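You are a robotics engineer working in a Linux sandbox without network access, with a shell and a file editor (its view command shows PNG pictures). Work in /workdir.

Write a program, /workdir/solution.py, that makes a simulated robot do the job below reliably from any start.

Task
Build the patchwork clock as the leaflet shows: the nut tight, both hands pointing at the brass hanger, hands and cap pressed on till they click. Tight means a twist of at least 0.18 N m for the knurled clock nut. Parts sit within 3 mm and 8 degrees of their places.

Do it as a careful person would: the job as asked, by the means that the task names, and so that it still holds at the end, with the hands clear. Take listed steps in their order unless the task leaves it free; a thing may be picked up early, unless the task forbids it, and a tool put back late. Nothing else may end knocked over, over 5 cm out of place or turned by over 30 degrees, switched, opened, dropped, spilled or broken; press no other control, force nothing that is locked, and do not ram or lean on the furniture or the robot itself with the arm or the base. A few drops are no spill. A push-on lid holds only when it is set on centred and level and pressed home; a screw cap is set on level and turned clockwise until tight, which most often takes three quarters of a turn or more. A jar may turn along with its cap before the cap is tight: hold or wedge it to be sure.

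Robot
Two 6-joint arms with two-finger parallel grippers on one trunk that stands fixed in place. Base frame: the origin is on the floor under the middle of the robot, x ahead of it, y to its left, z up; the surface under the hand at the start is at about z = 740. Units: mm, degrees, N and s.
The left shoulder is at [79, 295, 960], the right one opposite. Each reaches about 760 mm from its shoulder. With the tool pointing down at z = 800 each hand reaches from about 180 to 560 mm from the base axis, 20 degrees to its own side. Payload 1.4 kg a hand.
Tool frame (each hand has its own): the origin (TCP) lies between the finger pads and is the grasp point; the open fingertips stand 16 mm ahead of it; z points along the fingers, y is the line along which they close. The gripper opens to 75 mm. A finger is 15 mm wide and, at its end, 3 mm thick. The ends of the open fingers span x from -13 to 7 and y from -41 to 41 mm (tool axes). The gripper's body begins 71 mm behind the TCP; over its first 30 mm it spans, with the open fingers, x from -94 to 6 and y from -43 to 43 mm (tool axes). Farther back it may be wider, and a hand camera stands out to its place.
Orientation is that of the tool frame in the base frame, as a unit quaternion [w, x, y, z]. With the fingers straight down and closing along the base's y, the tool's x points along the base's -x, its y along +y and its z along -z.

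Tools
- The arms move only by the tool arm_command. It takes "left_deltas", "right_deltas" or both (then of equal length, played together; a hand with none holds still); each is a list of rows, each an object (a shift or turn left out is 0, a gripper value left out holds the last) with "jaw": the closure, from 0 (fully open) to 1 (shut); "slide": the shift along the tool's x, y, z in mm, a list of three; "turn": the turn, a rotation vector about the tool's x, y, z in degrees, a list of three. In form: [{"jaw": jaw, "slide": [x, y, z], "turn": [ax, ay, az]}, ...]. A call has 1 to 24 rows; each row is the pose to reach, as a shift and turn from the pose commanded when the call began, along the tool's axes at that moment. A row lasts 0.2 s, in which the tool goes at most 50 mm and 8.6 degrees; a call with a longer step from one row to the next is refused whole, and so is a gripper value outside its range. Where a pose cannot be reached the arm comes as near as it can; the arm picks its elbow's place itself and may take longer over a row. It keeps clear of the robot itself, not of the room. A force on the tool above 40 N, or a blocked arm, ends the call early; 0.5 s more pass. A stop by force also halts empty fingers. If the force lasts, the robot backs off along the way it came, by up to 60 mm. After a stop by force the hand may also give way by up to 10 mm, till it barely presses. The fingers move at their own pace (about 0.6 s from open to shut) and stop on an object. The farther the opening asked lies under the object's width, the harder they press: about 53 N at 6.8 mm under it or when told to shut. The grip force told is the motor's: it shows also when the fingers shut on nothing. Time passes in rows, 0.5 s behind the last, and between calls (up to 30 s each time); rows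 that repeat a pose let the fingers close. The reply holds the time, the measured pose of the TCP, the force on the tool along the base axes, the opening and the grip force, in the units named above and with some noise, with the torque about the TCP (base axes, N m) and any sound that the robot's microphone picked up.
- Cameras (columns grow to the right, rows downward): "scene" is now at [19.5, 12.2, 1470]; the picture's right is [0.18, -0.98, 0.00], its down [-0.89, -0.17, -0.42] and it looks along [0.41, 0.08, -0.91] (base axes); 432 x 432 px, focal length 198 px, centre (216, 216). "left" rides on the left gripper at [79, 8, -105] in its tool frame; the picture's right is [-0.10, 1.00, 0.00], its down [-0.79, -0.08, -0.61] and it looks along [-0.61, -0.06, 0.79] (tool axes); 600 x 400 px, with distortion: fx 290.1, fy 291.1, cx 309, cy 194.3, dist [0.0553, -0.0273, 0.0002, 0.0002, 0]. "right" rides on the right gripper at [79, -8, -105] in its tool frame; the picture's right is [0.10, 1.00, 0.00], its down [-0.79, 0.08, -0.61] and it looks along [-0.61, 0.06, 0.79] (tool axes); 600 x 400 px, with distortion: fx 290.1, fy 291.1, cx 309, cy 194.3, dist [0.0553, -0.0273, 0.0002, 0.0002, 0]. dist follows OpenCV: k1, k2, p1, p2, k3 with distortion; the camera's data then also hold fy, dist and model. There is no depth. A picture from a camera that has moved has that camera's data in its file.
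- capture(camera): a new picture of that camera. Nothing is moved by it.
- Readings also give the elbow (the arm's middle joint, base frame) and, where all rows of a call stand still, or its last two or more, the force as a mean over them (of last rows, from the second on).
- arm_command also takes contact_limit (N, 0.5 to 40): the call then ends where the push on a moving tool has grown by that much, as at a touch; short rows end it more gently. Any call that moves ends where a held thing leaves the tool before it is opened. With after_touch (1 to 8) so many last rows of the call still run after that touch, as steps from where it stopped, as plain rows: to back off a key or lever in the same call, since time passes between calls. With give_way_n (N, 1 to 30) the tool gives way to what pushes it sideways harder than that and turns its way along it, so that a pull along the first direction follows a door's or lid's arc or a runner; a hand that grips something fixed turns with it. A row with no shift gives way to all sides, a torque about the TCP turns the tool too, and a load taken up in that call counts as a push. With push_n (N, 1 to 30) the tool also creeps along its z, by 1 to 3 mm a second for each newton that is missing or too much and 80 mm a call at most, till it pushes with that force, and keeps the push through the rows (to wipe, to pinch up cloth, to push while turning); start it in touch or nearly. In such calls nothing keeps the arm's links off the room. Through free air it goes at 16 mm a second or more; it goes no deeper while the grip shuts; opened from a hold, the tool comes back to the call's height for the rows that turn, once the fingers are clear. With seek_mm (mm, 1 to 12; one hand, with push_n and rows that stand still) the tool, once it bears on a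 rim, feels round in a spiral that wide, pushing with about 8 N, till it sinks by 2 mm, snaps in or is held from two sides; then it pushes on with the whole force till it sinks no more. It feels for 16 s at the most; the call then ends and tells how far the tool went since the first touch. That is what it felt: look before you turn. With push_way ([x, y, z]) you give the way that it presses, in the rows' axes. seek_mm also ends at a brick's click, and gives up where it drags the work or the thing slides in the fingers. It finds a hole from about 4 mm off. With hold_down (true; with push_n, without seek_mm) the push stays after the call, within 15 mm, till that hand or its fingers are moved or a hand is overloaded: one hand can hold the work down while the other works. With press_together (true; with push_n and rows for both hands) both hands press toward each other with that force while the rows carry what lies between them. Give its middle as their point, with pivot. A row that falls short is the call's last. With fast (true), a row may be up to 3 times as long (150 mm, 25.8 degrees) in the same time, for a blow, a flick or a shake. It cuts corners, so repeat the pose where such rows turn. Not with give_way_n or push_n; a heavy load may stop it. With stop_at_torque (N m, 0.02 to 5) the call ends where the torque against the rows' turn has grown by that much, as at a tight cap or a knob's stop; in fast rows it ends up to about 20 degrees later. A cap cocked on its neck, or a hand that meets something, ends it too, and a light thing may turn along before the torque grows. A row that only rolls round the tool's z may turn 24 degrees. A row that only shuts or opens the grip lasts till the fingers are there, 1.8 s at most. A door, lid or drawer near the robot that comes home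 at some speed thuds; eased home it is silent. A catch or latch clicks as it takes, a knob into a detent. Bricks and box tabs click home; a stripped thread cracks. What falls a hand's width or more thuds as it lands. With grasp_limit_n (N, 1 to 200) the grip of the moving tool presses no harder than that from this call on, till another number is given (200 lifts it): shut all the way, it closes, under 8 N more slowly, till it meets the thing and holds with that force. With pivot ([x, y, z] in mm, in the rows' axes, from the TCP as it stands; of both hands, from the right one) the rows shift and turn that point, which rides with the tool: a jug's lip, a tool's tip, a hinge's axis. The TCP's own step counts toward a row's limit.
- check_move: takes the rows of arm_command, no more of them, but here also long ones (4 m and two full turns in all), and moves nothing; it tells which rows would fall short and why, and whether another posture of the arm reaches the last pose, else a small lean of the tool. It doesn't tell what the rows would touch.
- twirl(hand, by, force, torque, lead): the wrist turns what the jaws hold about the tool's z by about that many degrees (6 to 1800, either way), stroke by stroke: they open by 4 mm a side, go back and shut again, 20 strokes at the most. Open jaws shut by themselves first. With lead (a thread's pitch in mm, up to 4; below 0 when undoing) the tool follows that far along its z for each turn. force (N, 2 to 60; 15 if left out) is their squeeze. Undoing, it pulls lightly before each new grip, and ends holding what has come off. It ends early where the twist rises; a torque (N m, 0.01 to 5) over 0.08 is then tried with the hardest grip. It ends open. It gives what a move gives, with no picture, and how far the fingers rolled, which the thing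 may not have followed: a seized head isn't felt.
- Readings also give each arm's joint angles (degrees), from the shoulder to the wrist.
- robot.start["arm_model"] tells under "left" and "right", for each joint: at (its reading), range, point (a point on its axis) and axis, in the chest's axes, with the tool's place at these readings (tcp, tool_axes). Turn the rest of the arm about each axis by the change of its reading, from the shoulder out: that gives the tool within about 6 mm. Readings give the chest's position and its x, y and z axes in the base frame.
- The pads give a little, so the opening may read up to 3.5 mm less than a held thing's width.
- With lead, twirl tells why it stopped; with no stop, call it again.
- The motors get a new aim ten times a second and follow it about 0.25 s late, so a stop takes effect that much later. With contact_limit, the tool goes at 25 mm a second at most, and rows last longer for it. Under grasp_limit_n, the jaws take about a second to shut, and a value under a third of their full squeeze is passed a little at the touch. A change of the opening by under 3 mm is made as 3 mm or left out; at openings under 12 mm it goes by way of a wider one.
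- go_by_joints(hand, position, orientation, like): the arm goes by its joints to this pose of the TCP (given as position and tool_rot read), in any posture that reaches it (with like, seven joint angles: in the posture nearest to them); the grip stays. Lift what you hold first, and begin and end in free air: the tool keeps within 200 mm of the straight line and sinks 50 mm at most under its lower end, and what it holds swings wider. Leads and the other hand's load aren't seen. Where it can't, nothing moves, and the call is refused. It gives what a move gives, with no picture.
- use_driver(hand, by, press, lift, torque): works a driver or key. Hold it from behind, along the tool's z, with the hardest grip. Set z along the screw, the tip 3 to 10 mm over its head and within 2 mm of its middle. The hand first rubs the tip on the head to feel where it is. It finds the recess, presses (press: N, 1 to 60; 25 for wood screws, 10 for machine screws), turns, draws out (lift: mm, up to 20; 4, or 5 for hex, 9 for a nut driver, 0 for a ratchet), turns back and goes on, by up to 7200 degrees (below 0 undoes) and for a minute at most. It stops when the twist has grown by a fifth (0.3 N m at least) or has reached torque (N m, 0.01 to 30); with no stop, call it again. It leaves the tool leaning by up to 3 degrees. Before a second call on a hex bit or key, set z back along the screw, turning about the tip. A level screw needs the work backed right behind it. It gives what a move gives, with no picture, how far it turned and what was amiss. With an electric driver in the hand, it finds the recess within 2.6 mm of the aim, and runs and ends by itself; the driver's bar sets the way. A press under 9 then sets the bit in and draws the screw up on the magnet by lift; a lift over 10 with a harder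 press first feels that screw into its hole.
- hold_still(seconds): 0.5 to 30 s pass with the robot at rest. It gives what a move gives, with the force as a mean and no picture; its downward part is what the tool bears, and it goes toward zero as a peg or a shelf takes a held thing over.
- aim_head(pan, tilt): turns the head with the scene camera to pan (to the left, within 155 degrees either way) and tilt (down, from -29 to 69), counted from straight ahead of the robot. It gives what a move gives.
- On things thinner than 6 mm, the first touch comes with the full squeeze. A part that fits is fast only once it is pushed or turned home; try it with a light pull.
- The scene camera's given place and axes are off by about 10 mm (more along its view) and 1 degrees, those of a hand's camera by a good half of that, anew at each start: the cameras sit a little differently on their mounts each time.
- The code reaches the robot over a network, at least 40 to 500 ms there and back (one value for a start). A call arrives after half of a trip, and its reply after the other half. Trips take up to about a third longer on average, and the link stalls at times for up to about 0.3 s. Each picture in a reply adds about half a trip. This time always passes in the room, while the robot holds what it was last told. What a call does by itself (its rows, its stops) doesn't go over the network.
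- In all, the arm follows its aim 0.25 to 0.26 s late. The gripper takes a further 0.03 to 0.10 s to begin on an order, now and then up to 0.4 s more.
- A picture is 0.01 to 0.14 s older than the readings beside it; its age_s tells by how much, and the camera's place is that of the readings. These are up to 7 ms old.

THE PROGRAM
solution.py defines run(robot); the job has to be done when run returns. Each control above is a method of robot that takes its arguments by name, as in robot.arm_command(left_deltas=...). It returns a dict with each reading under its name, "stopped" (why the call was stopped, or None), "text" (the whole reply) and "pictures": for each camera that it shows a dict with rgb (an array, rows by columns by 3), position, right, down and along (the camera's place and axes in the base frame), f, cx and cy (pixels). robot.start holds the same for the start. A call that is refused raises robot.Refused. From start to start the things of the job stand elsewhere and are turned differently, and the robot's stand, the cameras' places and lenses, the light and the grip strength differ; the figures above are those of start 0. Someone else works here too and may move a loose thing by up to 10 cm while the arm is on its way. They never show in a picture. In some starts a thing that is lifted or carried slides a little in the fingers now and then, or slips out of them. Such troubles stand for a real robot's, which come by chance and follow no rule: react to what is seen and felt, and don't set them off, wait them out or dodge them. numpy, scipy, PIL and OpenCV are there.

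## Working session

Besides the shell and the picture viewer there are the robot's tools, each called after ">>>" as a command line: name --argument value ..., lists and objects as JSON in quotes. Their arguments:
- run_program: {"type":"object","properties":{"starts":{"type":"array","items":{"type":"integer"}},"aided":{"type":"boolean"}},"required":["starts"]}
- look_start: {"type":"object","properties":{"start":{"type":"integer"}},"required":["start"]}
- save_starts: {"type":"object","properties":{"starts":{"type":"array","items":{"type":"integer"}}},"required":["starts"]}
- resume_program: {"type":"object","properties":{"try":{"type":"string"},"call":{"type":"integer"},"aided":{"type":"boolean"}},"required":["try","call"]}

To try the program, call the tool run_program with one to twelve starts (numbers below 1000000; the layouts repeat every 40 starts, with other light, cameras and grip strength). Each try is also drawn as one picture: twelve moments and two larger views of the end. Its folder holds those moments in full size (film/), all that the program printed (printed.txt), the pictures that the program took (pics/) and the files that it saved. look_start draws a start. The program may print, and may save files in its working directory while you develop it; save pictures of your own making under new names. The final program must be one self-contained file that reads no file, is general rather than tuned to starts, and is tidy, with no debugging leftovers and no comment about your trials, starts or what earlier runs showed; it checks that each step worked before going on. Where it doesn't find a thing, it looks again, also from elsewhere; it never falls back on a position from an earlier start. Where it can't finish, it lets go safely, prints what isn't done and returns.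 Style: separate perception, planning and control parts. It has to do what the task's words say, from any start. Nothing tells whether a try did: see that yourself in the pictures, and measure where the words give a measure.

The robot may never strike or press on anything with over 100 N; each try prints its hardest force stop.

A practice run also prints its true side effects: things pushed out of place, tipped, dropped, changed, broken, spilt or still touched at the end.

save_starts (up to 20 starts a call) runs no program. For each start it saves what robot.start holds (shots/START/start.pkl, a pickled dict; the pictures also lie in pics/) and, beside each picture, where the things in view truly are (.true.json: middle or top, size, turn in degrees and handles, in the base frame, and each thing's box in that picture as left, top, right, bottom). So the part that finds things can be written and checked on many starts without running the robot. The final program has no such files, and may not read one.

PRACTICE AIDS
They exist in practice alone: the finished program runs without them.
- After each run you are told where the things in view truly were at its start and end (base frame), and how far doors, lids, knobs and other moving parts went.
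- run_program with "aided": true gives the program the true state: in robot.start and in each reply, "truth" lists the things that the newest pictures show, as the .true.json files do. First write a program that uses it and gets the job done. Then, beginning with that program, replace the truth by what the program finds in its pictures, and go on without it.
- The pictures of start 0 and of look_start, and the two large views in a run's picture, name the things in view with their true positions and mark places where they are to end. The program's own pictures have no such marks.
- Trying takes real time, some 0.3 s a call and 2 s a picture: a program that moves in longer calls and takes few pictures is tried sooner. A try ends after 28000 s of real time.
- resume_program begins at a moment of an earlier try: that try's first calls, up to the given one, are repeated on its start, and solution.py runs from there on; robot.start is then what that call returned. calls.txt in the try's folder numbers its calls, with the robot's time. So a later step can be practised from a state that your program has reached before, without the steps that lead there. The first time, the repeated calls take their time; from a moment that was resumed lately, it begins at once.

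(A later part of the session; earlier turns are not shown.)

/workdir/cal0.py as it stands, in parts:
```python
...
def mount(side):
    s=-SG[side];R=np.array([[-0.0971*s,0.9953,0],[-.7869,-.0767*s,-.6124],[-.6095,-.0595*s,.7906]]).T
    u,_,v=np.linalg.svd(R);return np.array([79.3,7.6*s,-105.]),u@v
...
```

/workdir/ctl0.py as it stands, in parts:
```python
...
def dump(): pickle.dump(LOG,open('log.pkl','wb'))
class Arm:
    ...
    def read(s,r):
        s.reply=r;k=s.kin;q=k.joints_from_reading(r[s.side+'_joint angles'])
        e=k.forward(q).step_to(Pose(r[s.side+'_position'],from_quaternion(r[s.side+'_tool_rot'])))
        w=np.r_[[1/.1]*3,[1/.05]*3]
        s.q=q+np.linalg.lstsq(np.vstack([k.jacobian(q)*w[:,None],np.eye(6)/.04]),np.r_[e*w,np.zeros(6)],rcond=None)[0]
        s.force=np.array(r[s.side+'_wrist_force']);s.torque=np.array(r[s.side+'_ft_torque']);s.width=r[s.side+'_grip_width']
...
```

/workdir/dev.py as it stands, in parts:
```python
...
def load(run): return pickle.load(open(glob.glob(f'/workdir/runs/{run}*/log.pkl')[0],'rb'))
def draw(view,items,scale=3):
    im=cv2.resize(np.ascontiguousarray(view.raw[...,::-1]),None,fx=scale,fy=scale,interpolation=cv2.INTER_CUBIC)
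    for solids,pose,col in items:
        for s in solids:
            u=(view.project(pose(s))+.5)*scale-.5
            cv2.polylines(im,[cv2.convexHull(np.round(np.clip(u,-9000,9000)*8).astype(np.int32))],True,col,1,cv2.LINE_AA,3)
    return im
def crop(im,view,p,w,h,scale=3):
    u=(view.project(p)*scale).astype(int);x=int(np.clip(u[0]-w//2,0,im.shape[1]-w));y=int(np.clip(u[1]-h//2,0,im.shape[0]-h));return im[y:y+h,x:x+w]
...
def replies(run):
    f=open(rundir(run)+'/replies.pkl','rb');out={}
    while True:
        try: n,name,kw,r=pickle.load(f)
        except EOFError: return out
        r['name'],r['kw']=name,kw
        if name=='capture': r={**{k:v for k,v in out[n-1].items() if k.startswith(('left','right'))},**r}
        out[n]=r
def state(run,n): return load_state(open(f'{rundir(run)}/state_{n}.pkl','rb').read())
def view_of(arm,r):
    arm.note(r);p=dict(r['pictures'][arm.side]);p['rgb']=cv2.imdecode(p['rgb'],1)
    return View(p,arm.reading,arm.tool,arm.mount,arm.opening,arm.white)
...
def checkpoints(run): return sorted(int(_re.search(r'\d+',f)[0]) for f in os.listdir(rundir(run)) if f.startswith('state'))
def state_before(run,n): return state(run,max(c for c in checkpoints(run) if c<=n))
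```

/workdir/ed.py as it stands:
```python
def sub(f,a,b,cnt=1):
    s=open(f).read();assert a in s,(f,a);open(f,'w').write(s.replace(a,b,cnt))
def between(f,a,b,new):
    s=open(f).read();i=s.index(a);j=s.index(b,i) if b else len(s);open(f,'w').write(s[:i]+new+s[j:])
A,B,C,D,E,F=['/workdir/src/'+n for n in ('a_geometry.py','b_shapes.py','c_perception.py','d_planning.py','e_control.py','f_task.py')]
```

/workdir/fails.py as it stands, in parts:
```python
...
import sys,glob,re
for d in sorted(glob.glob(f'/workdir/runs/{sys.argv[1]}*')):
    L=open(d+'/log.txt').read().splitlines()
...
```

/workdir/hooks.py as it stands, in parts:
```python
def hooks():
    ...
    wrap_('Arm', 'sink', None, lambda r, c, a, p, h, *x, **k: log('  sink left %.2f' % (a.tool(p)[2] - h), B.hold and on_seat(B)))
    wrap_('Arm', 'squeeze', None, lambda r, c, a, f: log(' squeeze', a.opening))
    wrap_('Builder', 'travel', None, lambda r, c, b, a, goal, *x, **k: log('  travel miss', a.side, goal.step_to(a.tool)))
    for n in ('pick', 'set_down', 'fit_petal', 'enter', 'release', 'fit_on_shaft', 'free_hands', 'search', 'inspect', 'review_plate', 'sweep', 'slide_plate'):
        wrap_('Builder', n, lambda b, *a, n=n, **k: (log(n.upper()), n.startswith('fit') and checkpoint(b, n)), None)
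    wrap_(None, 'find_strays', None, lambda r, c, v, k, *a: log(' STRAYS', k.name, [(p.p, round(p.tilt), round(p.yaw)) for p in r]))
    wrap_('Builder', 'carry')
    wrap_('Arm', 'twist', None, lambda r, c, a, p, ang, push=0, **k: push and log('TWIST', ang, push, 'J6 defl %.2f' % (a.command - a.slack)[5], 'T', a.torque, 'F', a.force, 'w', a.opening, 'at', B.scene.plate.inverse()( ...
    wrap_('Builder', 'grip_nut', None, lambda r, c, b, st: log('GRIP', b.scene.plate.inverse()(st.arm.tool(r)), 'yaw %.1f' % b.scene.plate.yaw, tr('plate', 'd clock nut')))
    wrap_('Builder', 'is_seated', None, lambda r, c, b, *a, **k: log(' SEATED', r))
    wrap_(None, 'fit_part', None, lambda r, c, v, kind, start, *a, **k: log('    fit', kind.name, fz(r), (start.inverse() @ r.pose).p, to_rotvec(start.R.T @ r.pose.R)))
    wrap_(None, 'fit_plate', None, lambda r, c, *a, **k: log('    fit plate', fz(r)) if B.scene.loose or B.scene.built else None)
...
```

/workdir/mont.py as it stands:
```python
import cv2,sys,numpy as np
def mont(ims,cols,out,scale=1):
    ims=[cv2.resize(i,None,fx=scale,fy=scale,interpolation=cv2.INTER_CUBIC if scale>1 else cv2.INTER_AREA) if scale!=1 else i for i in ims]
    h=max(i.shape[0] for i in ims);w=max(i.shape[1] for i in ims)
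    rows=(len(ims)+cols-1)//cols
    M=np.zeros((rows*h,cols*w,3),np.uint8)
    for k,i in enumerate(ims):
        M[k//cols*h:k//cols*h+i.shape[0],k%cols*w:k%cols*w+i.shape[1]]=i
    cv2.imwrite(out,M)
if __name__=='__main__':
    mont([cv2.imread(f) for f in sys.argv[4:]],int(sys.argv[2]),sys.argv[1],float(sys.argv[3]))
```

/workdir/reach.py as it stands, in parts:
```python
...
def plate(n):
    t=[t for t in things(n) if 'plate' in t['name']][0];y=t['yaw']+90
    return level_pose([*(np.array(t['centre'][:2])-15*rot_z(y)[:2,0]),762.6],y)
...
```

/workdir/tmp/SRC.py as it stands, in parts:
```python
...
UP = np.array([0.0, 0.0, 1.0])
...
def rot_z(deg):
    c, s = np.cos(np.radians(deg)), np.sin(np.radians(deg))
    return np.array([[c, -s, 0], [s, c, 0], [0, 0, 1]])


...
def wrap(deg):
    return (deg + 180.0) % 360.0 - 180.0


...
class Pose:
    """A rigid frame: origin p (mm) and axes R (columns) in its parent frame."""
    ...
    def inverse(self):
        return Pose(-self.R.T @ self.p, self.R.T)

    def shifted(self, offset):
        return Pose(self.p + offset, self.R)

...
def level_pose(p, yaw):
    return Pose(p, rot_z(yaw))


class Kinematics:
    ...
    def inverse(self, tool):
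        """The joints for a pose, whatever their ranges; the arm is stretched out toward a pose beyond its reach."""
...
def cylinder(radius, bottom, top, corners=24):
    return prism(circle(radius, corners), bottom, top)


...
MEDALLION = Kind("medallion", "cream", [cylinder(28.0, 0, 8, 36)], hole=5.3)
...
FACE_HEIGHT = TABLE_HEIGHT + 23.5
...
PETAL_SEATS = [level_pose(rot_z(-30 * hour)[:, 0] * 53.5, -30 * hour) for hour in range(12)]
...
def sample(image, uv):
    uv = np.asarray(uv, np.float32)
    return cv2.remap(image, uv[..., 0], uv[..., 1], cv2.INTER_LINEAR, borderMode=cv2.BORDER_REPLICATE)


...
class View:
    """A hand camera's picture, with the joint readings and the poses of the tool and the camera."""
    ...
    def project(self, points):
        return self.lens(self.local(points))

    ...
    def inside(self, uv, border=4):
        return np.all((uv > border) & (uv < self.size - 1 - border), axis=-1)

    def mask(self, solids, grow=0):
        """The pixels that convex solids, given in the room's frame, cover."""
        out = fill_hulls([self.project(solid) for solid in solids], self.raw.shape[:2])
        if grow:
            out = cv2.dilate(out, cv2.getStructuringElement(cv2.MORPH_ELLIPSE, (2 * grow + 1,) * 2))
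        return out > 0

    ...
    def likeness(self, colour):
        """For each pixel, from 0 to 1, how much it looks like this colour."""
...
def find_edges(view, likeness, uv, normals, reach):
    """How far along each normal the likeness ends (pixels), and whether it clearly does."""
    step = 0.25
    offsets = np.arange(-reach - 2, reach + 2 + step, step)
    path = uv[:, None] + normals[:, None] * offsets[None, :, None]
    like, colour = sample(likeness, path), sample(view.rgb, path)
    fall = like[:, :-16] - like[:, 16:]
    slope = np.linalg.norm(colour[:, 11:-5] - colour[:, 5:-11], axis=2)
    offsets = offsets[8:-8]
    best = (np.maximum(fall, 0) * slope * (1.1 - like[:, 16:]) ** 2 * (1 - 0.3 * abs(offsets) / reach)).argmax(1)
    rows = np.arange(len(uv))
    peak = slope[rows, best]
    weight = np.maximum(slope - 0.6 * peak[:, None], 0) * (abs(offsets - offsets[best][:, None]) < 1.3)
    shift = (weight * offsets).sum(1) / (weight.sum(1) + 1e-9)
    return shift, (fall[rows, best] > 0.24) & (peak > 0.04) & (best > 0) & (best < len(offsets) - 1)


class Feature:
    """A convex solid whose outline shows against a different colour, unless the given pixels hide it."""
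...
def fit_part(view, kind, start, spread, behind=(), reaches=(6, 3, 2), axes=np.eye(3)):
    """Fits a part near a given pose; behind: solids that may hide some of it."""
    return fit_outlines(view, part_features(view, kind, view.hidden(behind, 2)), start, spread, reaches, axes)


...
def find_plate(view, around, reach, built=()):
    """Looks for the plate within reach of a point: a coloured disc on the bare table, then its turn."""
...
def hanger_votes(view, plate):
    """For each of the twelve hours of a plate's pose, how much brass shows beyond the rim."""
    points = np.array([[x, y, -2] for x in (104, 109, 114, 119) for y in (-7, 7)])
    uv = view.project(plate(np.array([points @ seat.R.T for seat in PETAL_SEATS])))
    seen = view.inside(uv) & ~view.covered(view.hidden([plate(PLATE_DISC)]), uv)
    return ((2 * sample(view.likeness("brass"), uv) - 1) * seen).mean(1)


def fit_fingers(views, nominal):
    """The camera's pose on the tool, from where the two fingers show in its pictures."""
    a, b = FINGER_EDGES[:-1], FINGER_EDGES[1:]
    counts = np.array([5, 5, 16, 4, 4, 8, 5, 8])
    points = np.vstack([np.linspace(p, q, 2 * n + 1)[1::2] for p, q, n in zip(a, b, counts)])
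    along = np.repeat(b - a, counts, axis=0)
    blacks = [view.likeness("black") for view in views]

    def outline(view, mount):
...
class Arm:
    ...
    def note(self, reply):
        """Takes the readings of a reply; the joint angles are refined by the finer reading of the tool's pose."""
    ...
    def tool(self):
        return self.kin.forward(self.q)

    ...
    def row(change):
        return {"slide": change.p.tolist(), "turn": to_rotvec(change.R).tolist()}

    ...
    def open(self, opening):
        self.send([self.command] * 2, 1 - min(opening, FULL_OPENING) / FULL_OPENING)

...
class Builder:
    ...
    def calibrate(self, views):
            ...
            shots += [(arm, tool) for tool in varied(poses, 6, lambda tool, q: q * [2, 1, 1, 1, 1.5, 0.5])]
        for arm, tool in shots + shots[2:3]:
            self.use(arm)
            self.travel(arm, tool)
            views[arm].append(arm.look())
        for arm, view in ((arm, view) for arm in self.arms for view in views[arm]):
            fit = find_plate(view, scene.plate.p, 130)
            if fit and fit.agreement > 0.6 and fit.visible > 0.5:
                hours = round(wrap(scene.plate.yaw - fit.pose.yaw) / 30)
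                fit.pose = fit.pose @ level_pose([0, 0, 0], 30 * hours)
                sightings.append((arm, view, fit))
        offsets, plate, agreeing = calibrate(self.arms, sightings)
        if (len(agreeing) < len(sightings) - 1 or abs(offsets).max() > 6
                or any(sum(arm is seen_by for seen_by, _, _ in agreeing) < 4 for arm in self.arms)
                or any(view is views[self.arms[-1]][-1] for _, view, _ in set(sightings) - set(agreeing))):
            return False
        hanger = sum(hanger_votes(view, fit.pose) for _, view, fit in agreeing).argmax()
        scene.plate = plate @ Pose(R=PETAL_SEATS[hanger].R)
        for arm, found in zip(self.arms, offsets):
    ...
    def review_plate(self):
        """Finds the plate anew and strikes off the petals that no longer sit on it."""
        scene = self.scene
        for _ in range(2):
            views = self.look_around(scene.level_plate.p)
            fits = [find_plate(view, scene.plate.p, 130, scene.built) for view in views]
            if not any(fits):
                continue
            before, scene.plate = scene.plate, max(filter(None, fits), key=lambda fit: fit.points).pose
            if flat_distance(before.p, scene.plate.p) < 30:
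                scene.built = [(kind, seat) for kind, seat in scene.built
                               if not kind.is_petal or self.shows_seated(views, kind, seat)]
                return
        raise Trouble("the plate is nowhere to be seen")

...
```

View /workdir/tmp/a.png

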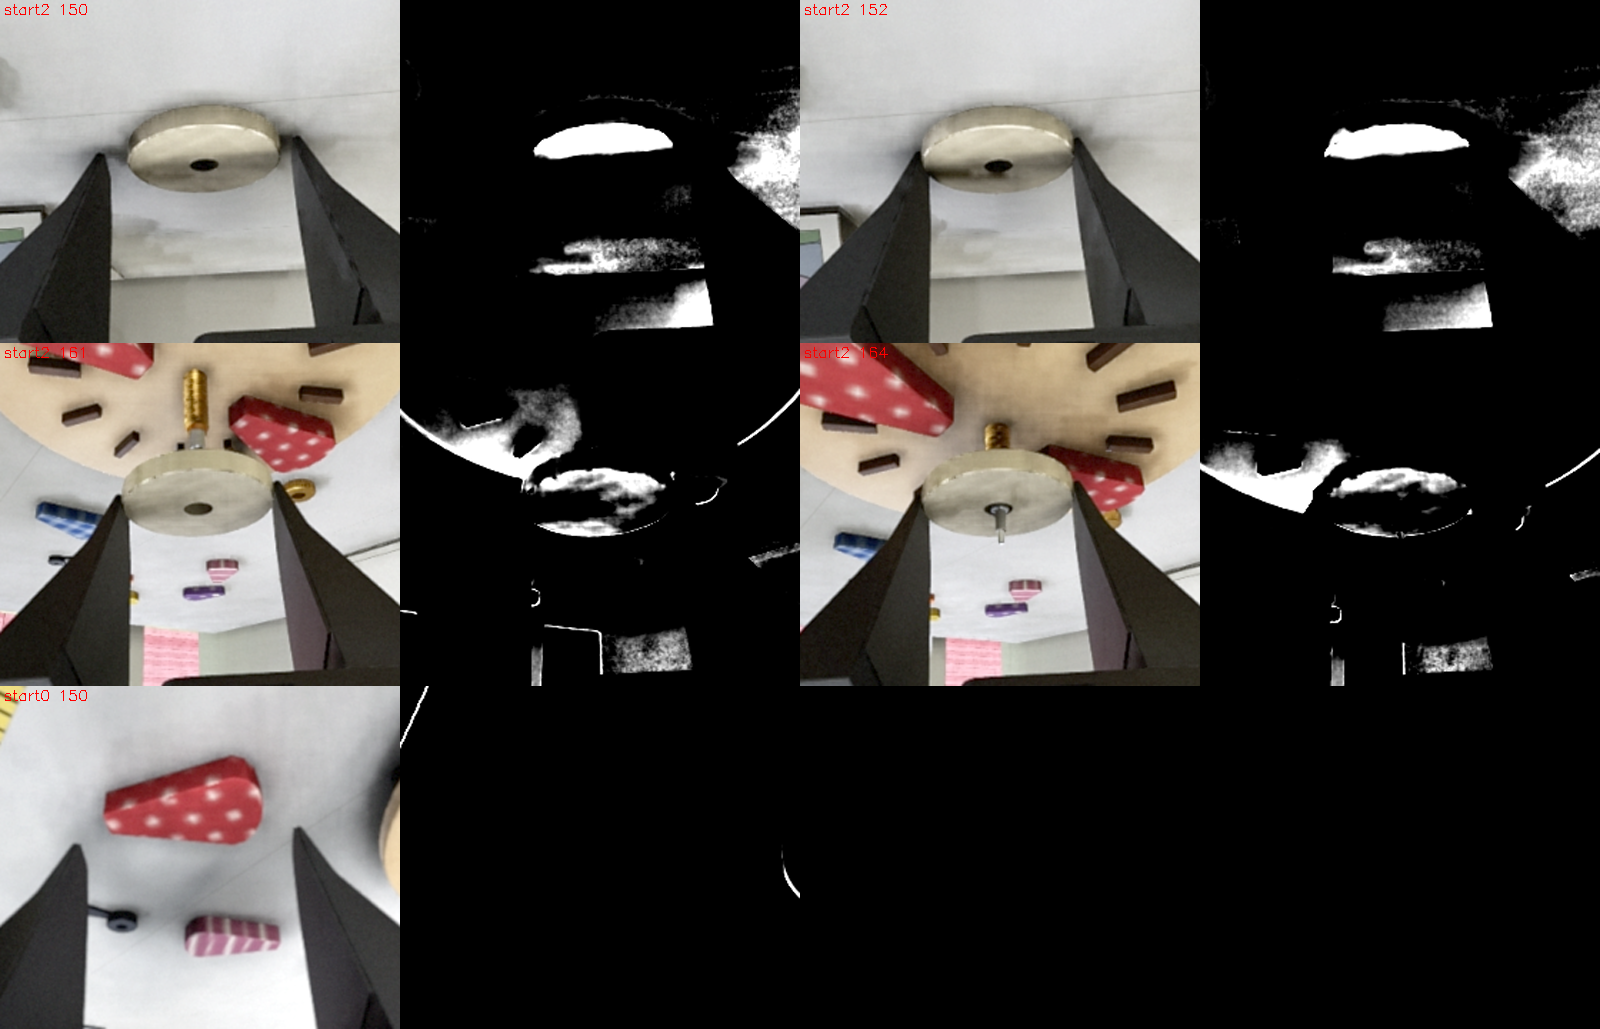

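```bash
cd /workdir; cat > tmed0.py <<'EOF'
"""collect close-ups of a kind: tmed0.py name maxdist run..."""
from dev import *
name=sys.argv[1];md=float(sys.argv[2]);out=[]
for d in sorted(sum([glob.glob(f'runs/{r}*') for r in sys.argv[3:]],[])):
    run=d.split('/')[1]
    try: R=replies(run);cs=checkpoints(run);b=state(run,min(cs))
    except Exception as e: print(run,'skip',e);continue
    if b.scene.plate is None: continue
    for n,r in R.items():
        if r['name']!='capture' or not r.get('truth'): continue
        side=list(r['pictures'])[0];arm=b.arms[side=='right']
        ts=[t for t in r['truth'] if name in t['name']]
        if not ts: continue
        arm.note(r);t=ts[0]
        if np.linalg.norm(np.array(t['centre'])-(arm.tool@arm.mount).p)>md: continue
        v=view_of(arm,r)
        if not v.inside(v.project(t['centre']),30): continue
        out.append((run,n,(v.picture,v.reading,(v.tool.p,v.tool.R),(arm.mount.p,arm.mount.R),arm.opening,arm.white),t))
print(len(out));pickle.dump(out,open(f'tmp/close_{name.split()[0]}.pkl','wb'))
import collections;print(collections.Counter(o[0] for o in out))
EOF
python tmed0.py medallion 330 034 033 032; ls runs | tail -40 | tr '\n' ' '
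```

```text
651
Counter({'033_start0': 267, '034_start2': 97, '032_start0': 75, '034_start0': 59, '034_start3': 48, '034_start1': 41, '033_start17': 15, '034_start8': 14, '034_start10': 8, '034_start17': 6, '033_start1': 5, '034_start11': 4, '034_start5': 4, '032_start1': 3, '034_start6': 3, '034_start9': 2})
010_start7 011_start7 012_start7 013_start7 014_start7 015_start7 016_start7 017_start7 018_start7 019_start7 020_start7 021_start7 022_start7 023_start7 024_start7 025_start7 026_start7 027_start7 028_start7 029_start7 030_start7 031_start7 032_start0 032_start1 033_start0 033_start1 033_start17 033_start2 034_start0 034_start1 034_start10 034_start11 034_start17 034_start2 034_start3 034_start4 034_start5 034_start6 034_start8 034_start9 
```

```bash
cd /workdir; cat > tmp/e2.py <<'EOF'
from ed import *
sub(C,'''    """How far along each normal the likeness ends (pixels), and whether it clearly does."""
    step = 0.25
    offsets = np.arange(-reach - 2, reach + 2 + step, step)
    path = uv[:, None] + normals[:, None] * offsets[None, :, None]
    like, colour = sample(likeness, path), sample(view.rgb, path)
    fall = like[:, :-16] - like[:, 16:]
    slope = np.linalg.norm(colour[:, 11:-5] - colour[:, 5:-11], axis=2)
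    offsets = offsets[8:-8]
    best = (np.maximum(fall, 0) * slope * (1.1 - like[:, 16:]) ** 2 * (1 - 0.3 * abs(offsets) / reach)).argmax(1)
''','''    """How far along each normal the likeness ends (pixels), and whether it clearly does; with none, any edge will do."""
    step = 0.25
    offsets = np.arange(-reach - 2, reach + 2 + step, step)
    path = uv[:, None] + normals[:, None] * offsets[None, :, None]
    colour = sample(view.rgb, path)
    slope = np.linalg.norm(colour[:, 11:-5] - colour[:, 5:-11], axis=2)
    if likeness is None:
        fall = worth = np.ones_like(slope)
    else:
        like = sample(likeness, path)
        fall = like[:, :-16] - like[:, 16:]
        worth = np.maximum(fall, 0) * (1.1 - like[:, 16:]) ** 2
    offsets = offsets[8:-8]
    best = (worth * slope * (1 - 0.3 * abs(offsets) / reach)).argmax(1)
''')
EOF
PYTHONPATH=. python tmp/e2.py; cat > tmed1.py <<'EOF'
from dev import *
Cs=pickle.load(open('tmp/close_medallion.pkl','rb'))
old=part_features
def new(view,kind,hidden):
    face=cylinder(kind.radius,kind.height,kind.height,36);hole=cylinder(kind.hole,kind.height,kind.height,16);foot=cylinder(kind.radius,0,0,36)
    dark=view.likeness('dark')
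    return lambda pose:[Feature(face,None,hidden,3.5),Feature(foot,None,hidden|view.mask([pose(face)],2),3.5),Feature(hole,dark,hidden,1.2)]
res=[];import collections;cnt=collections.Counter()
rng=np.random.default_rng(0)
for run,n,(pic,rd,tool,mount,op,white),t in Cs:
    cnt[run]+=1
    if run in('033_start0','032_start0') and cnt[run]%12: continue
    if cnt[run]>8 and cnt[run]%3: continue
    v=View(pic,rd,Pose(*tool),Pose(*mount),op,white);start=Pose(np.array(t['centre'])-UP*4);row=[]
    if t['tilt']>10: continue
    for f in (old,new):
        part_features=f
        fit=fit_part(v,MEDALLION,start,[4,4,2,2,2,.1],(),(8,5,3,2));fit2=fit_part(v,MEDALLION,fit.pose.shifted(rng.normal(size=3)*[1.5,1.5,0]),[2,2,.1,.5,.5,.1],(),(5,3,2))
        row+=[fit,np.linalg.norm(fit2.pose.p-fit.pose.p)]
    res.append((run,n,v,start,*row))
by=collections.defaultdict(list)
for r in res: by[r[0]].append(r)
for k,L in by.items(): print(k,len(L),'old ag',np.percentile([r[4].agreement for r in L],[0,20,50]),'new',np.percentile([r[6].agreement for r in L],[0,20,50]),'rep',np.percentile([r[5] for r in L],[50,90]),np.percentile([r[7] for r in L],[50,90]))
res.sort(key=lambda r:r[6].agreement);ims=[]
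for r in res[:8]+res[len(res)//2:len(res)//2+4]:
    v=r[2];k=MEDALLION;S=[cylinder(28,8,8,36),cylinder(5.3,8,8),cylinder(28,0,8,36)]
    im=crop(draw(v,[(S,r[6].pose,(0,0,255))]),v,r[3].p,400,300).copy();cv2.putText(im,f'{r[0]} {r[1]} {r[6].agreement:.2f}',(3,14),0,.5,(0,0,255));ims.append(im)
cv2.imwrite('tmp/a.png',np.vstack([np.hstack(ims[k:k+4]) for k in range(0,len(ims),4)]))
EOF
python tmed1.py
```

```text
032_start0 6 old ag [0.05 0.07 0.07] new [0.05 0.07 0.07] rep [0.45 4.18] [0.95 2.26]
032_start1 3 old ag [1. 1. 1.] new [1. 1. 1.] rep [0.1  0.24] [0.14 0.34]
033_start0 22 old ag [0.   0.07 0.38] new [0.   0.07 0.38] rep [0.04 2.35] [0.05 2.04]
033_start1 5 old ag [0.65 0.76 0.94] new [0.65 0.76 0.94] rep [0.14 0.24] [0.12 0.35]
033_start17 11 old ag [0.   0.64 0.67] new [0.   0.64 0.67] rep [0.11 0.55] [0.11 0.39]
034_start0 25 old ag [0.   0.04 0.08] new [0.   0.04 0.08] rep [1.07 3.72] [0.91 2.57]
034_start1 19 old ag [0.12 0.24 0.79] new [0.12 0.24 0.79] rep [0.03 0.25] [0.03 0.35]
034_start10 8 old ag [0.07 0.14 0.47] new [0.07 0.14 0.47] rep [0.43 2.71] [0.2 2.8]
034_start11 4 old ag [0.   0.33 0.73] new [0.   0.33 0.73] rep [0.09 0.77] [0.08 2.7 ]
034_start17 6 old ag [0.66 0.68 0.75] new [0.66 0.68 0.75] rep [0.1  0.51] [0.09 0.55]
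034_start2 38 old ag [0.16 0.32 0.4 ] new [0.16 0.32 0.4 ] rep [0.12 0.72] [0.16 1.03]
034_start3 22 old ag [0.03 0.09 0.11] new [0.03 0.09 0.11] rep [0.69 2.41] [0.62 2.59]
034_start5 4 old ag [0.59 0.6  0.73] new [0.59 0.6  0.73] rep [0.28 0.52] [0.38 0.46]
034_start6 3 old ag [0.37 0.43 0.51] new [0.37 0.43 0.51] rep [0.71 1.25] [0.76 1.24]
034_start8 10 old ag [0.   0.77 0.98] new [0.   0.77 0.98] rep [0.04 1.95] [0.03 2.21]
034_start9 2 old ag [0.14 0.16 0.2 ] new [0.14 0.16 0.2 ] rep [1.4  1.42] [2.07 2.25]
```

View /workdir/tmp/a.png

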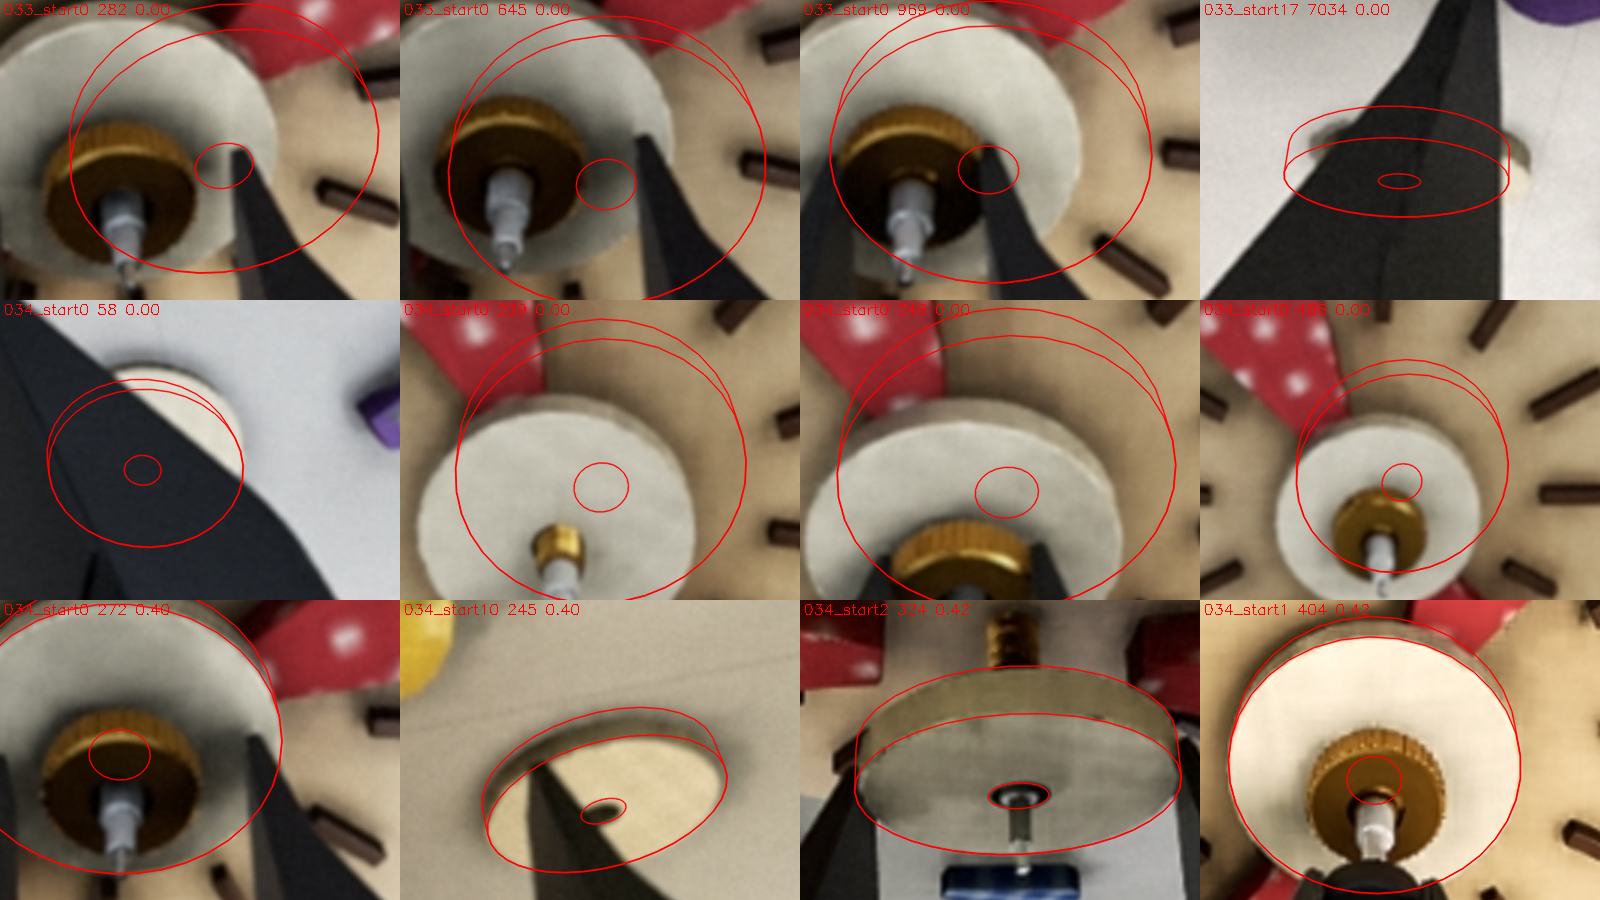

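```bash
cd /workdir; for s in 0 1 2 3 4 5 6 8 9 10 11 17; do echo -n "s$s "; W=220 ./lg 034_start$s/ "offsets" | head -1 ; done 2>&1 | head -0; cat > tcal2.py <<'EOF'
from dev import *
for d in sorted(glob.glob(f'runs/{sys.argv[1]}*')):
    run=d.split('/')[1];R=replies(run);n=min(checkpoints(run));b=state(run,n)
    T={}
    for k in range(n+1):
        for t in R.get(k,{}).get('truth') or []: T[t['name']]=t
    P=[t for t in T.values() if 'plate' in t['name']][0];y=P['yaw']+90;p=np.array(P['centre'][:2])-15*rot_z(y)[:2,0]
    errs=[min((pt.pose(pt.kind.middle*[1.17 if pt.kind.is_hand else 0,0,0])[:2]-t['centre'][:2] for t in T.values() if pt.kind.name.split()[0] in t['name']),key=np.linalg.norm) for pt in b.scene.loose]
    print(run,n,'plate err',(b.scene.plate.p[:2]-p).round(1),'yaw %.1f'%wrap(b.scene.plate.yaw-y),'parts',len(errs),np.abs(errs).max(0).round(0),b.arms[0].kin.offsets.round(1),b.arms[1].kin.offsets.round(1))
EOF
python tcal2.py 034
```

```text
Traceback (most recent call last):
  File "/workdir/tcal2.py", line 8, in <module>
    errs=[min((pt.pose(pt.kind.middle*[1.17 if pt.kind.is_hand else 0,0,0])[:2]-t['centre'][:2] for t in T.values() if pt.kind.name.split()[0] in t['name']),key=np.linalg.norm) for pt in b.scene.loose]
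          ~~~^^^^^^^^^^^^^^^^^^^^^^^^^^^^^^^^^^^^^^^^^^^^^^^^^^^^^^^^^^^^^^^^^^^^^^^^^^^^^^^^^^^^^^^^^^^^^^^^^^^^^^^^^^^^^^^^^^^^^^^^^^^^^^^^^^^^^^^^^^^^^^^^^^^^^^^^^^^^^^^^^^^
ValueError: min() iterable argument is empty
```

```bash
cd /workdir; python - <<'EOF'
from dev import *
R=replies('034_start0')
for t in R[0]['truth']: print({k:v for k,v in t.items() if k!='box'})
EOF
```

```text
{'name': 'clock back plate', 'centre': [495.0, 125.0, 777.0], 'size': [188.0, 218.0, 74.0], 'yaw': -90.0, 'tilt': 0, 'foot_top_z': [740.0, 814.0]}
{'name': 'red fabric petal', 'centre': [473.0, -235.0, 746.0], 'size': [37.0, 59.0, 12.0], 'yaw': 21.0, 'tilt': 0, 'foot_top_z': [740.0, 752.0]}
{'name': 'yellow fabric petal', 'centre': [568.0, 270.0, 746.0], 'size': [37.0, 59.0, 12.0], 'yaw': -33.0, 'tilt': 0, 'foot_top_z': [740.0, 752.0]}
{'name': 'green fabric petal', 'centre': [341.0, -296.0, 746.0], 'size': [37.0, 59.0, 12.0], 'yaw': -148.0, 'tilt': 0, 'foot_top_z': [740.0, 752.0]}
{'name': 'blue fabric petal', 'centre': [540.0, 477.0, 746.0], 'size': [37.0, 59.0, 12.0], 'yaw': -69.0, 'tilt': 0, 'foot_top_z': [740.0, 752.0]}
{'name': 'purple fabric petal', 'centre': [323.0, 296.0, 746.0], 'size': [37.0, 59.0, 12.0], 'yaw': 106.0, 'tilt': 0, 'foot_top_z': [740.0, 752.0]}
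{'name': 'pink fabric petal', 'centre': [436.0, -70.0, 746.0], 'size': [37.0, 59.0, 12.0], 'yaw': 123.0, 'tilt': 0, 'foot_top_z': [740.0, 752.0]}
{'name': 'red fabric petal', 'centre': [322.0, 221.0, 746.0], 'size': [37.0, 59.0, 12.0], 'yaw': -127.0, 'tilt': 0, 'foot_top_z': [740.0, 752.0]}
{'name': 'yellow fabric petal', 'centre': [652.0, -73.0, 746.0], 'size': [37.0, 59.0, 12.0], 'yaw': 39.0, 'tilt': 0, 'foot_top_z': [740.0, 752.0]}
{'name': 'green fabric petal', 'centre': [412.0, 595.0, 746.0], 'size': [37.0, 59.0, 12.0], 'yaw': -116.0, 'tilt': 0, 'foot_top_z': [740.0, 752.0]}
{'name': 'blue fabric petal', 'centre': [540.0, -56.0, 746.0], 'size': [37.0, 59.0, 12.0], 'yaw': 114.0, 'tilt': 0, 'foot_top_z': [740.0, 752.0]}
{'name': 'purple fabric petal', 'centre': [323.0, 113.0, 746.0], 'size': [37.0, 59.0, 12.0], 'yaw': 41.0, 'tilt': 0, 'foot_top_z': [740.0, 752.0]}
{'name': 'pink fabric petal', 'centre': [376.0, 450.0, 746.0], 'size': [37.0, 59.0, 12.0], 'yaw': 78.0, 'tilt': 0, 'foot_top_z': [740.0, 752.0]}
{'name': 'centre medallion', 'centre': [412.0, 297.0, 744.0], 'size': [56.0, 56.0, 8.0], 'yaw': 159.0, 'tilt': 0, 'foot_top_z': [740.0, 748.0]}
{'name': 'knurled clock nut', 'centre': [438.0, 379.0, 744.0], 'size': [25.0, 25.0, 8.0], 'yaw': -96.0, 'tilt': 0, 'foot_top_z': [740.0, 748.0]}
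{'name': 'short hour hand', 'centre': [352.0, -95.0, 743.0], 'size': [18.0, 59.0, 7.0], 'yaw': 95.0, 'tilt': 0, 'foot_top_z': [740.0, 747.0]}
```

```bash
cd /workdir; sed -i "s/for pt in b.scene.loose\]/for pt in b.scene.loose if any(pt.kind.name.split()[0] in t['name'] for t in T.values())]/" tcal2.py; python tcal2.py 034
```

```text
034_start0 73 plate err [ 11.5 -14. ] yaw -1.9 parts 16 [148. 901.] [-1.1 -0.  -0.7 -2.8 -0.5 -2.8] [-2.7  0.   0.5  0.8  1.6  0.1]
034_start1 75 plate err [ 3.3 -3.2] yaw -0.2 parts 17 [214. 790.] [-0.4  0.2 -0.3 -0.9  0.2  2. ] [-0.5  0.4 -0.4  0.5 -1.4  2.3]
034_start10 73 plate err [13.9 -0.6] yaw -0.6 parts 17 [392. 878.] [-0.7  0.3 -0.8 -3.   1.7  2. ] [-1.2  0.4 -0.4 -1.7  1.   1.8]
034_start11 73 plate err [-4.6 -9.3] yaw -2.4 parts 17 [244. 897.] [-2.1  0.1 -0.2 -0.6  0.8  3.1] [-2.6  0.   1.1  4.3  0.7  0.3]
034_start17 96 plate err [0.9 4.2] yaw 0.3 parts 17 [212. 646.] [ 1.3 -0.   0.   0.9 -0.6 -1.4] [ 0.3  0.3 -0.2 -0.3  0.3  1.6]
034_start2 74 plate err [ 1.8 -5.3] yaw -1.4 parts 17 [249. 639.] [-2.   0.2 -0.2 -1.4  2.5  2.2] [-1.3  1.1 -0.7  1.7  0.4 -4.2]
034_start3 150 plate err [11.2  5.9] yaw 1.0 parts 17 [421. 800.] [ 1.3  0.1 -0.5 -1.4 -1.1  3.1] [ 0.7  0.5 -0.8 -2.4 -1.4  2.9]
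034_start4 73 plate err [6.4 0.3] yaw -0.6 parts 17 [303. 743.] [-0.4 -0.1 -0.2 -1.3  1.7 -1.2] [-0.6  0.5 -0.6 -0.5  0.   0.7]
034_start5 72 plate err [ 12.1 -10.2] yaw -2.0 parts 15 [248. 810.] [-1.4 -0.1 -0.3 -4.1  0.4 -2. ] [-2.6  0.3  0.1  0.2  1.3  0.6]
034_start6 74 plate err [ 4.8 11. ] yaw 1.3 parts 17 [205. 595.] [ 2.7  0.5 -0.4  1.4 -1.3 -1.2] [ 1.   0.1  0.1 -2.9  0.3 -1.2]
034_start8 98 plate err [-9.8  4.7] yaw -60.0 parts 17 [310. 703.] [ 0.8  0.2  0.1  2.3 -1.2  5.2] [ 1.2  0.2 -0.   0.9 -2.1  0.4]
034_start9 73 plate err [  5.8 -13.7] yaw -2.3 parts 17 [216. 709.] [-1.4  0.1 -0.5 -2.6 -0.7 -1.5] [-2.4  0.4  0.3  1.8 -1.3  0.6]
```

```bash
cd /workdir; python - <<'EOF'
from dev import *
R=replies('034_start8');last=None
for n,r in R.items():
    for t in r.get('truth') or []:
        if 'plate' in t['name'] and (t['centre'],t['yaw'])!=last:
            last=(t['centre'],t['yaw']);print(n,t['centre'],t['yaw'],t['size'])
EOF
./lg 034_start8 "CALIB|offsets|TROUBLE|SWEEP|SLIDE" | head -20; tail -30 runs/034_start8/printed.txt | cut -c1-200
```

```text
0 [504.0, 95.0, 777.0] 5.0 [188.0, 218.0, 74.0]
87 [479.0, 97.0, 777.0] 5.0 [188.0, 218.0, 74.0]
170 [479.0, 97.0, 777.0] 4.0 [188.0, 218.0, 74.0]
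200 [479.0, 97.0, 777.0] 5.0 [188.0, 218.0, 74.0]
225 [480.0, 97.0, 777.0] 5.0 [188.0, 218.0, 74.0]
227 [479.0, 98.0, 777.0] 5.0 [188.0, 218.0, 74.0]
263 [479.0, 98.0, 777.0] 4.0 [188.0, 218.0, 74.0]
265 [480.0, 98.0, 777.0] 4.0 [188.0, 218.0, 74.0]
327 [479.0, 98.0, 777.0] 4.0 [188.0, 218.0, 74.0]
347 [477.0, 95.0, 777.0] 2.0 [188.0, 218.0, 74.0]
450 [477.0, 96.0, 777.0] 2.0 [188.0, 218.0, 74.0]
538 [476.0, 96.0, 777.0] 2.0 [188.0, 218.0, 74.0]
569 [475.0, 97.0, 777.0] 3.0 [188.0, 218.0, 74.0]
[0 0s] SWEEP
[20 38s] SWEEP
[74 177s] CALIBRATE True
[74 177s] offsets [[ 0.83, 0.2 , 0.08, 2.27, -1.19, 5.21], [ 1.23, 0.23, -0.05, 0.86, -2.1 , 0.44]] plate [498.28 84.54 763.5 ] 95.52656680763145
[74 177s] SLIDE_PLATE
[270 594s] TROUBLE in fit_petal the green petal does not seem to sit on its rib
[353 749s] TROUBLE in fit_petal the green petal does not seem to sit on its rib
the green petal does not seem to sit on its rib; trying again
the green petal does not seem to sit on its rib; trying again
  File "solution.py", line 2368, in w
    try: r = f(*a, **k)
             ~^^^^^^^^^
  File "solution.py", line 1723, in travel
    arm.follow(air_path(self.scene, arm, tool, load), jaw=jaw)
    ~~~~~~~~~~^^^^^^^^^^^^^^^^^^^^^^^^^^^^^^^^^^^^^^^^^^^^^^^^
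  File "solution.py", line 1535, in follow
    self.send(commands + commands[-1:] * rest, jaw)
    ~~~~~~~~~^^^^^^^^^^^^^^^^^^^^^^^^^^^^^^^^^^^^^^
  File "solution.py", line 1489, in send
    reply = self.robot.arm_command(**{self.side + "_deltas": deltas}, **options)
  File "solution.py", line 2327, in call
    if s.n > s.limit: raise RuntimeError('call limit')
                      ^^^^^^^^^^^^^^^^^^^^^^^^^^^^^^^^
RuntimeError: call limit

calls 601 clock 1250.7 cpu 68
```

```bash
cd /workdir; cat > tmp/e3.py <<'EOF'
from ed import *
sub(C,'''def fit_fingers(''','''def nearest_hour(plate, yaw):
    """A plate's pose, turned by whole hours to point as nearly as it can in a given direction."""
    return plate @ level_pose([0, 0, 0], 30 * round(wrap(yaw - plate.yaw) / 30))


def plate_in_views(views, expected, built):
    """The plate near its expected pose, turned as the hanger shows or else as expected; None if it is not there."""
    fits = [(view, fit) for view in views for fit in [find_plate(view, expected.p, 130, built)] if fit]
    if not fits:
        return None
    plate = nearest_hour(max(fits, key=lambda sighting: sighting[1].points)[1].pose, expected.yaw)
    votes = sum(hanger_votes(view, nearest_hour(fit.pose, plate.yaw)) for view, fit in fits) + 0.5 * np.eye(12)[0]
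    return plate @ Pose(R=PETAL_SEATS[votes.argmax()].R)


def fit_fingers(''')
sub(F,'''                hours = round(wrap(scene.plate.yaw - fit.pose.yaw) / 30)
                fit.pose = fit.pose @ level_pose([0, 0, 0], 30 * hours)
''','''                fit.pose = nearest_hour(fit.pose, scene.plate.yaw)
''')
sub(F,'''            fits = [find_plate(view, scene.plate.p, 130, scene.built) for view in views]
            if not any(fits):
                continue
            before, scene.plate = scene.plate, max(filter(None, fits), key=lambda fit: fit.points).pose
''','''            plate = plate_in_views(views, scene.plate, scene.built)
            if plate is None:
                continue
            before, scene.plate = scene.plate, plate
''')
EOF
PYTHONPATH=. python tmp/e3.py
python - <<'EOF'
s=open('tmed0.py').read()
s=s.replace("    for n,r in R.items():","""    P=[t for k in range(min(cs)+1) for t in R.get(k,{}).get('truth') or [] if 'plate' in t['name']]
    if not P: continue
    P=P[-1];y=P['yaw']+90;fix=nearest_hour(b.scene.level_plate,y)@level_pose([*(np.array(P['centre'][:2])-15*rot_z(y)[:2,0]),FACE_HEIGHT],y).inverse()
    for n,r in R.items():""").replace("arm.note(r);t=ts[0]","arm.note(r);t=dict(ts[0]);t['centre']=fix(t['centre']);t['yaw']+=fix.yaw\n        if any(k is not b.scene and name.split()[0] in k.name for k,_ in state_before(run,max(n,min(cs))).scene.built): continue")
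open('tmed0.py','w').write(s)
s=open('tmed1.py').read()
s=s.replace("part_features=f","dev.part_features=f").replace("from dev import *","from dev import *\nimport dev").replace("    if run in('033_start0','032_start0') and cnt[run]%12: continue\n","").replace("if cnt[run]>8 and cnt[run]%3","if cnt[run]>20 and cnt[run]%3").replace("fit=fit_part(v,MEDALLION,start,[4,4,2,2,2,.1],(),(8,5,3,2));","fit=max((fit_part(v,MEDALLION,start.shifted(d),[4,4,2,2,2,.1],(),(8,5,3,2)) for d in ([0,0,0],[4,0,0],[-4,0,0],[0,4,0],[0,-4,0])),key=lambda f:f.agreement)\n        ").replace("    res.append(","    if row[0].visible>.6: res.append(")
open('tmed1.py','w').write(s)
EOF
python tmed0.py medallion 330 034 033 032; python tmed1.py
```

```text
235
Counter({'034_start2': 97, '034_start0': 19, '034_start1': 18, '032_start0': 15, '033_start17': 15, '033_start0': 13, '034_start8': 13, '034_start3': 10, '034_start10': 8, '033_start1': 6, '034_start17': 6, '034_start11': 4, '032_start1': 3, '034_start5': 3, '034_start6': 3, '034_start9': 2})
032_start0 14 old ag [0.62 0.64 0.65] new [0.77 0.88 0.92] rep [0.02 0.17] [0.01 0.06]
032_start1 2 old ag [1. 1. 1.] new [1. 1. 1.] rep [0.07 0.09] [0.07 0.09]
033_start0 12 old ag [0.58 0.58 0.64] new [0.81 0.84 0.9 ] rep [0.02 0.1 ] [0.02 0.08]
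033_start1 5 old ag [0.66 0.67 0.78] new [0.87 0.96 1.  ] rep [0.09 0.24] [0.08 0.15]
033_start17 12 old ag [0.66 0.67 0.7 ] new [0.89 0.91 0.97] rep [0.1  0.28] [0.08 0.18]
034_start0 18 old ag [0.57 0.6  0.66] new [0.83 0.86 0.88] rep [0.03 1.62] [0.01 0.07]
034_start1 17 old ag [0.25 0.57 0.89] new [0.76 0.82 0.87] rep [0.02 0.06] [0.01 0.08]
034_start10 6 old ag [0.72 0.82 0.85] new [0.77 0.85 0.92] rep [0.02 0.15] [0.06 0.15]
034_start11 1 old ag [0.94 0.94 0.94] new [0.88 0.88 0.88] rep [0.03 0.03] [0.02 0.02]
034_start17 6 old ag [0.67 0.7  0.78] new [0.89 0.93 0.96] rep [0.07 0.24] [0.07 0.08]
034_start2 46 old ag [0.23 0.37 0.48] new [0.72 0.76 0.82] rep [0.07 0.31] [0.03 0.17]
034_start3 10 old ag [0.48 0.53 0.59] new [0.73 0.85 0.91] rep [0.02 2.64] [0.01 0.1 ]
034_start5 2 old ag [0.71 0.76 0.83] new [0.94 0.94 0.95] rep [0.11 0.12] [0.13 0.16]
034_start6 3 old ag [0.88 0.89 0.92] new [0.37 0.38 0.39] rep [0.01 0.01] [0.82 1.73]
034_start8 9 old ag [0.8  0.99 1.  ] new [0.76 0.88 0.89] rep [0.03 0.05] [0.02 0.05]
```

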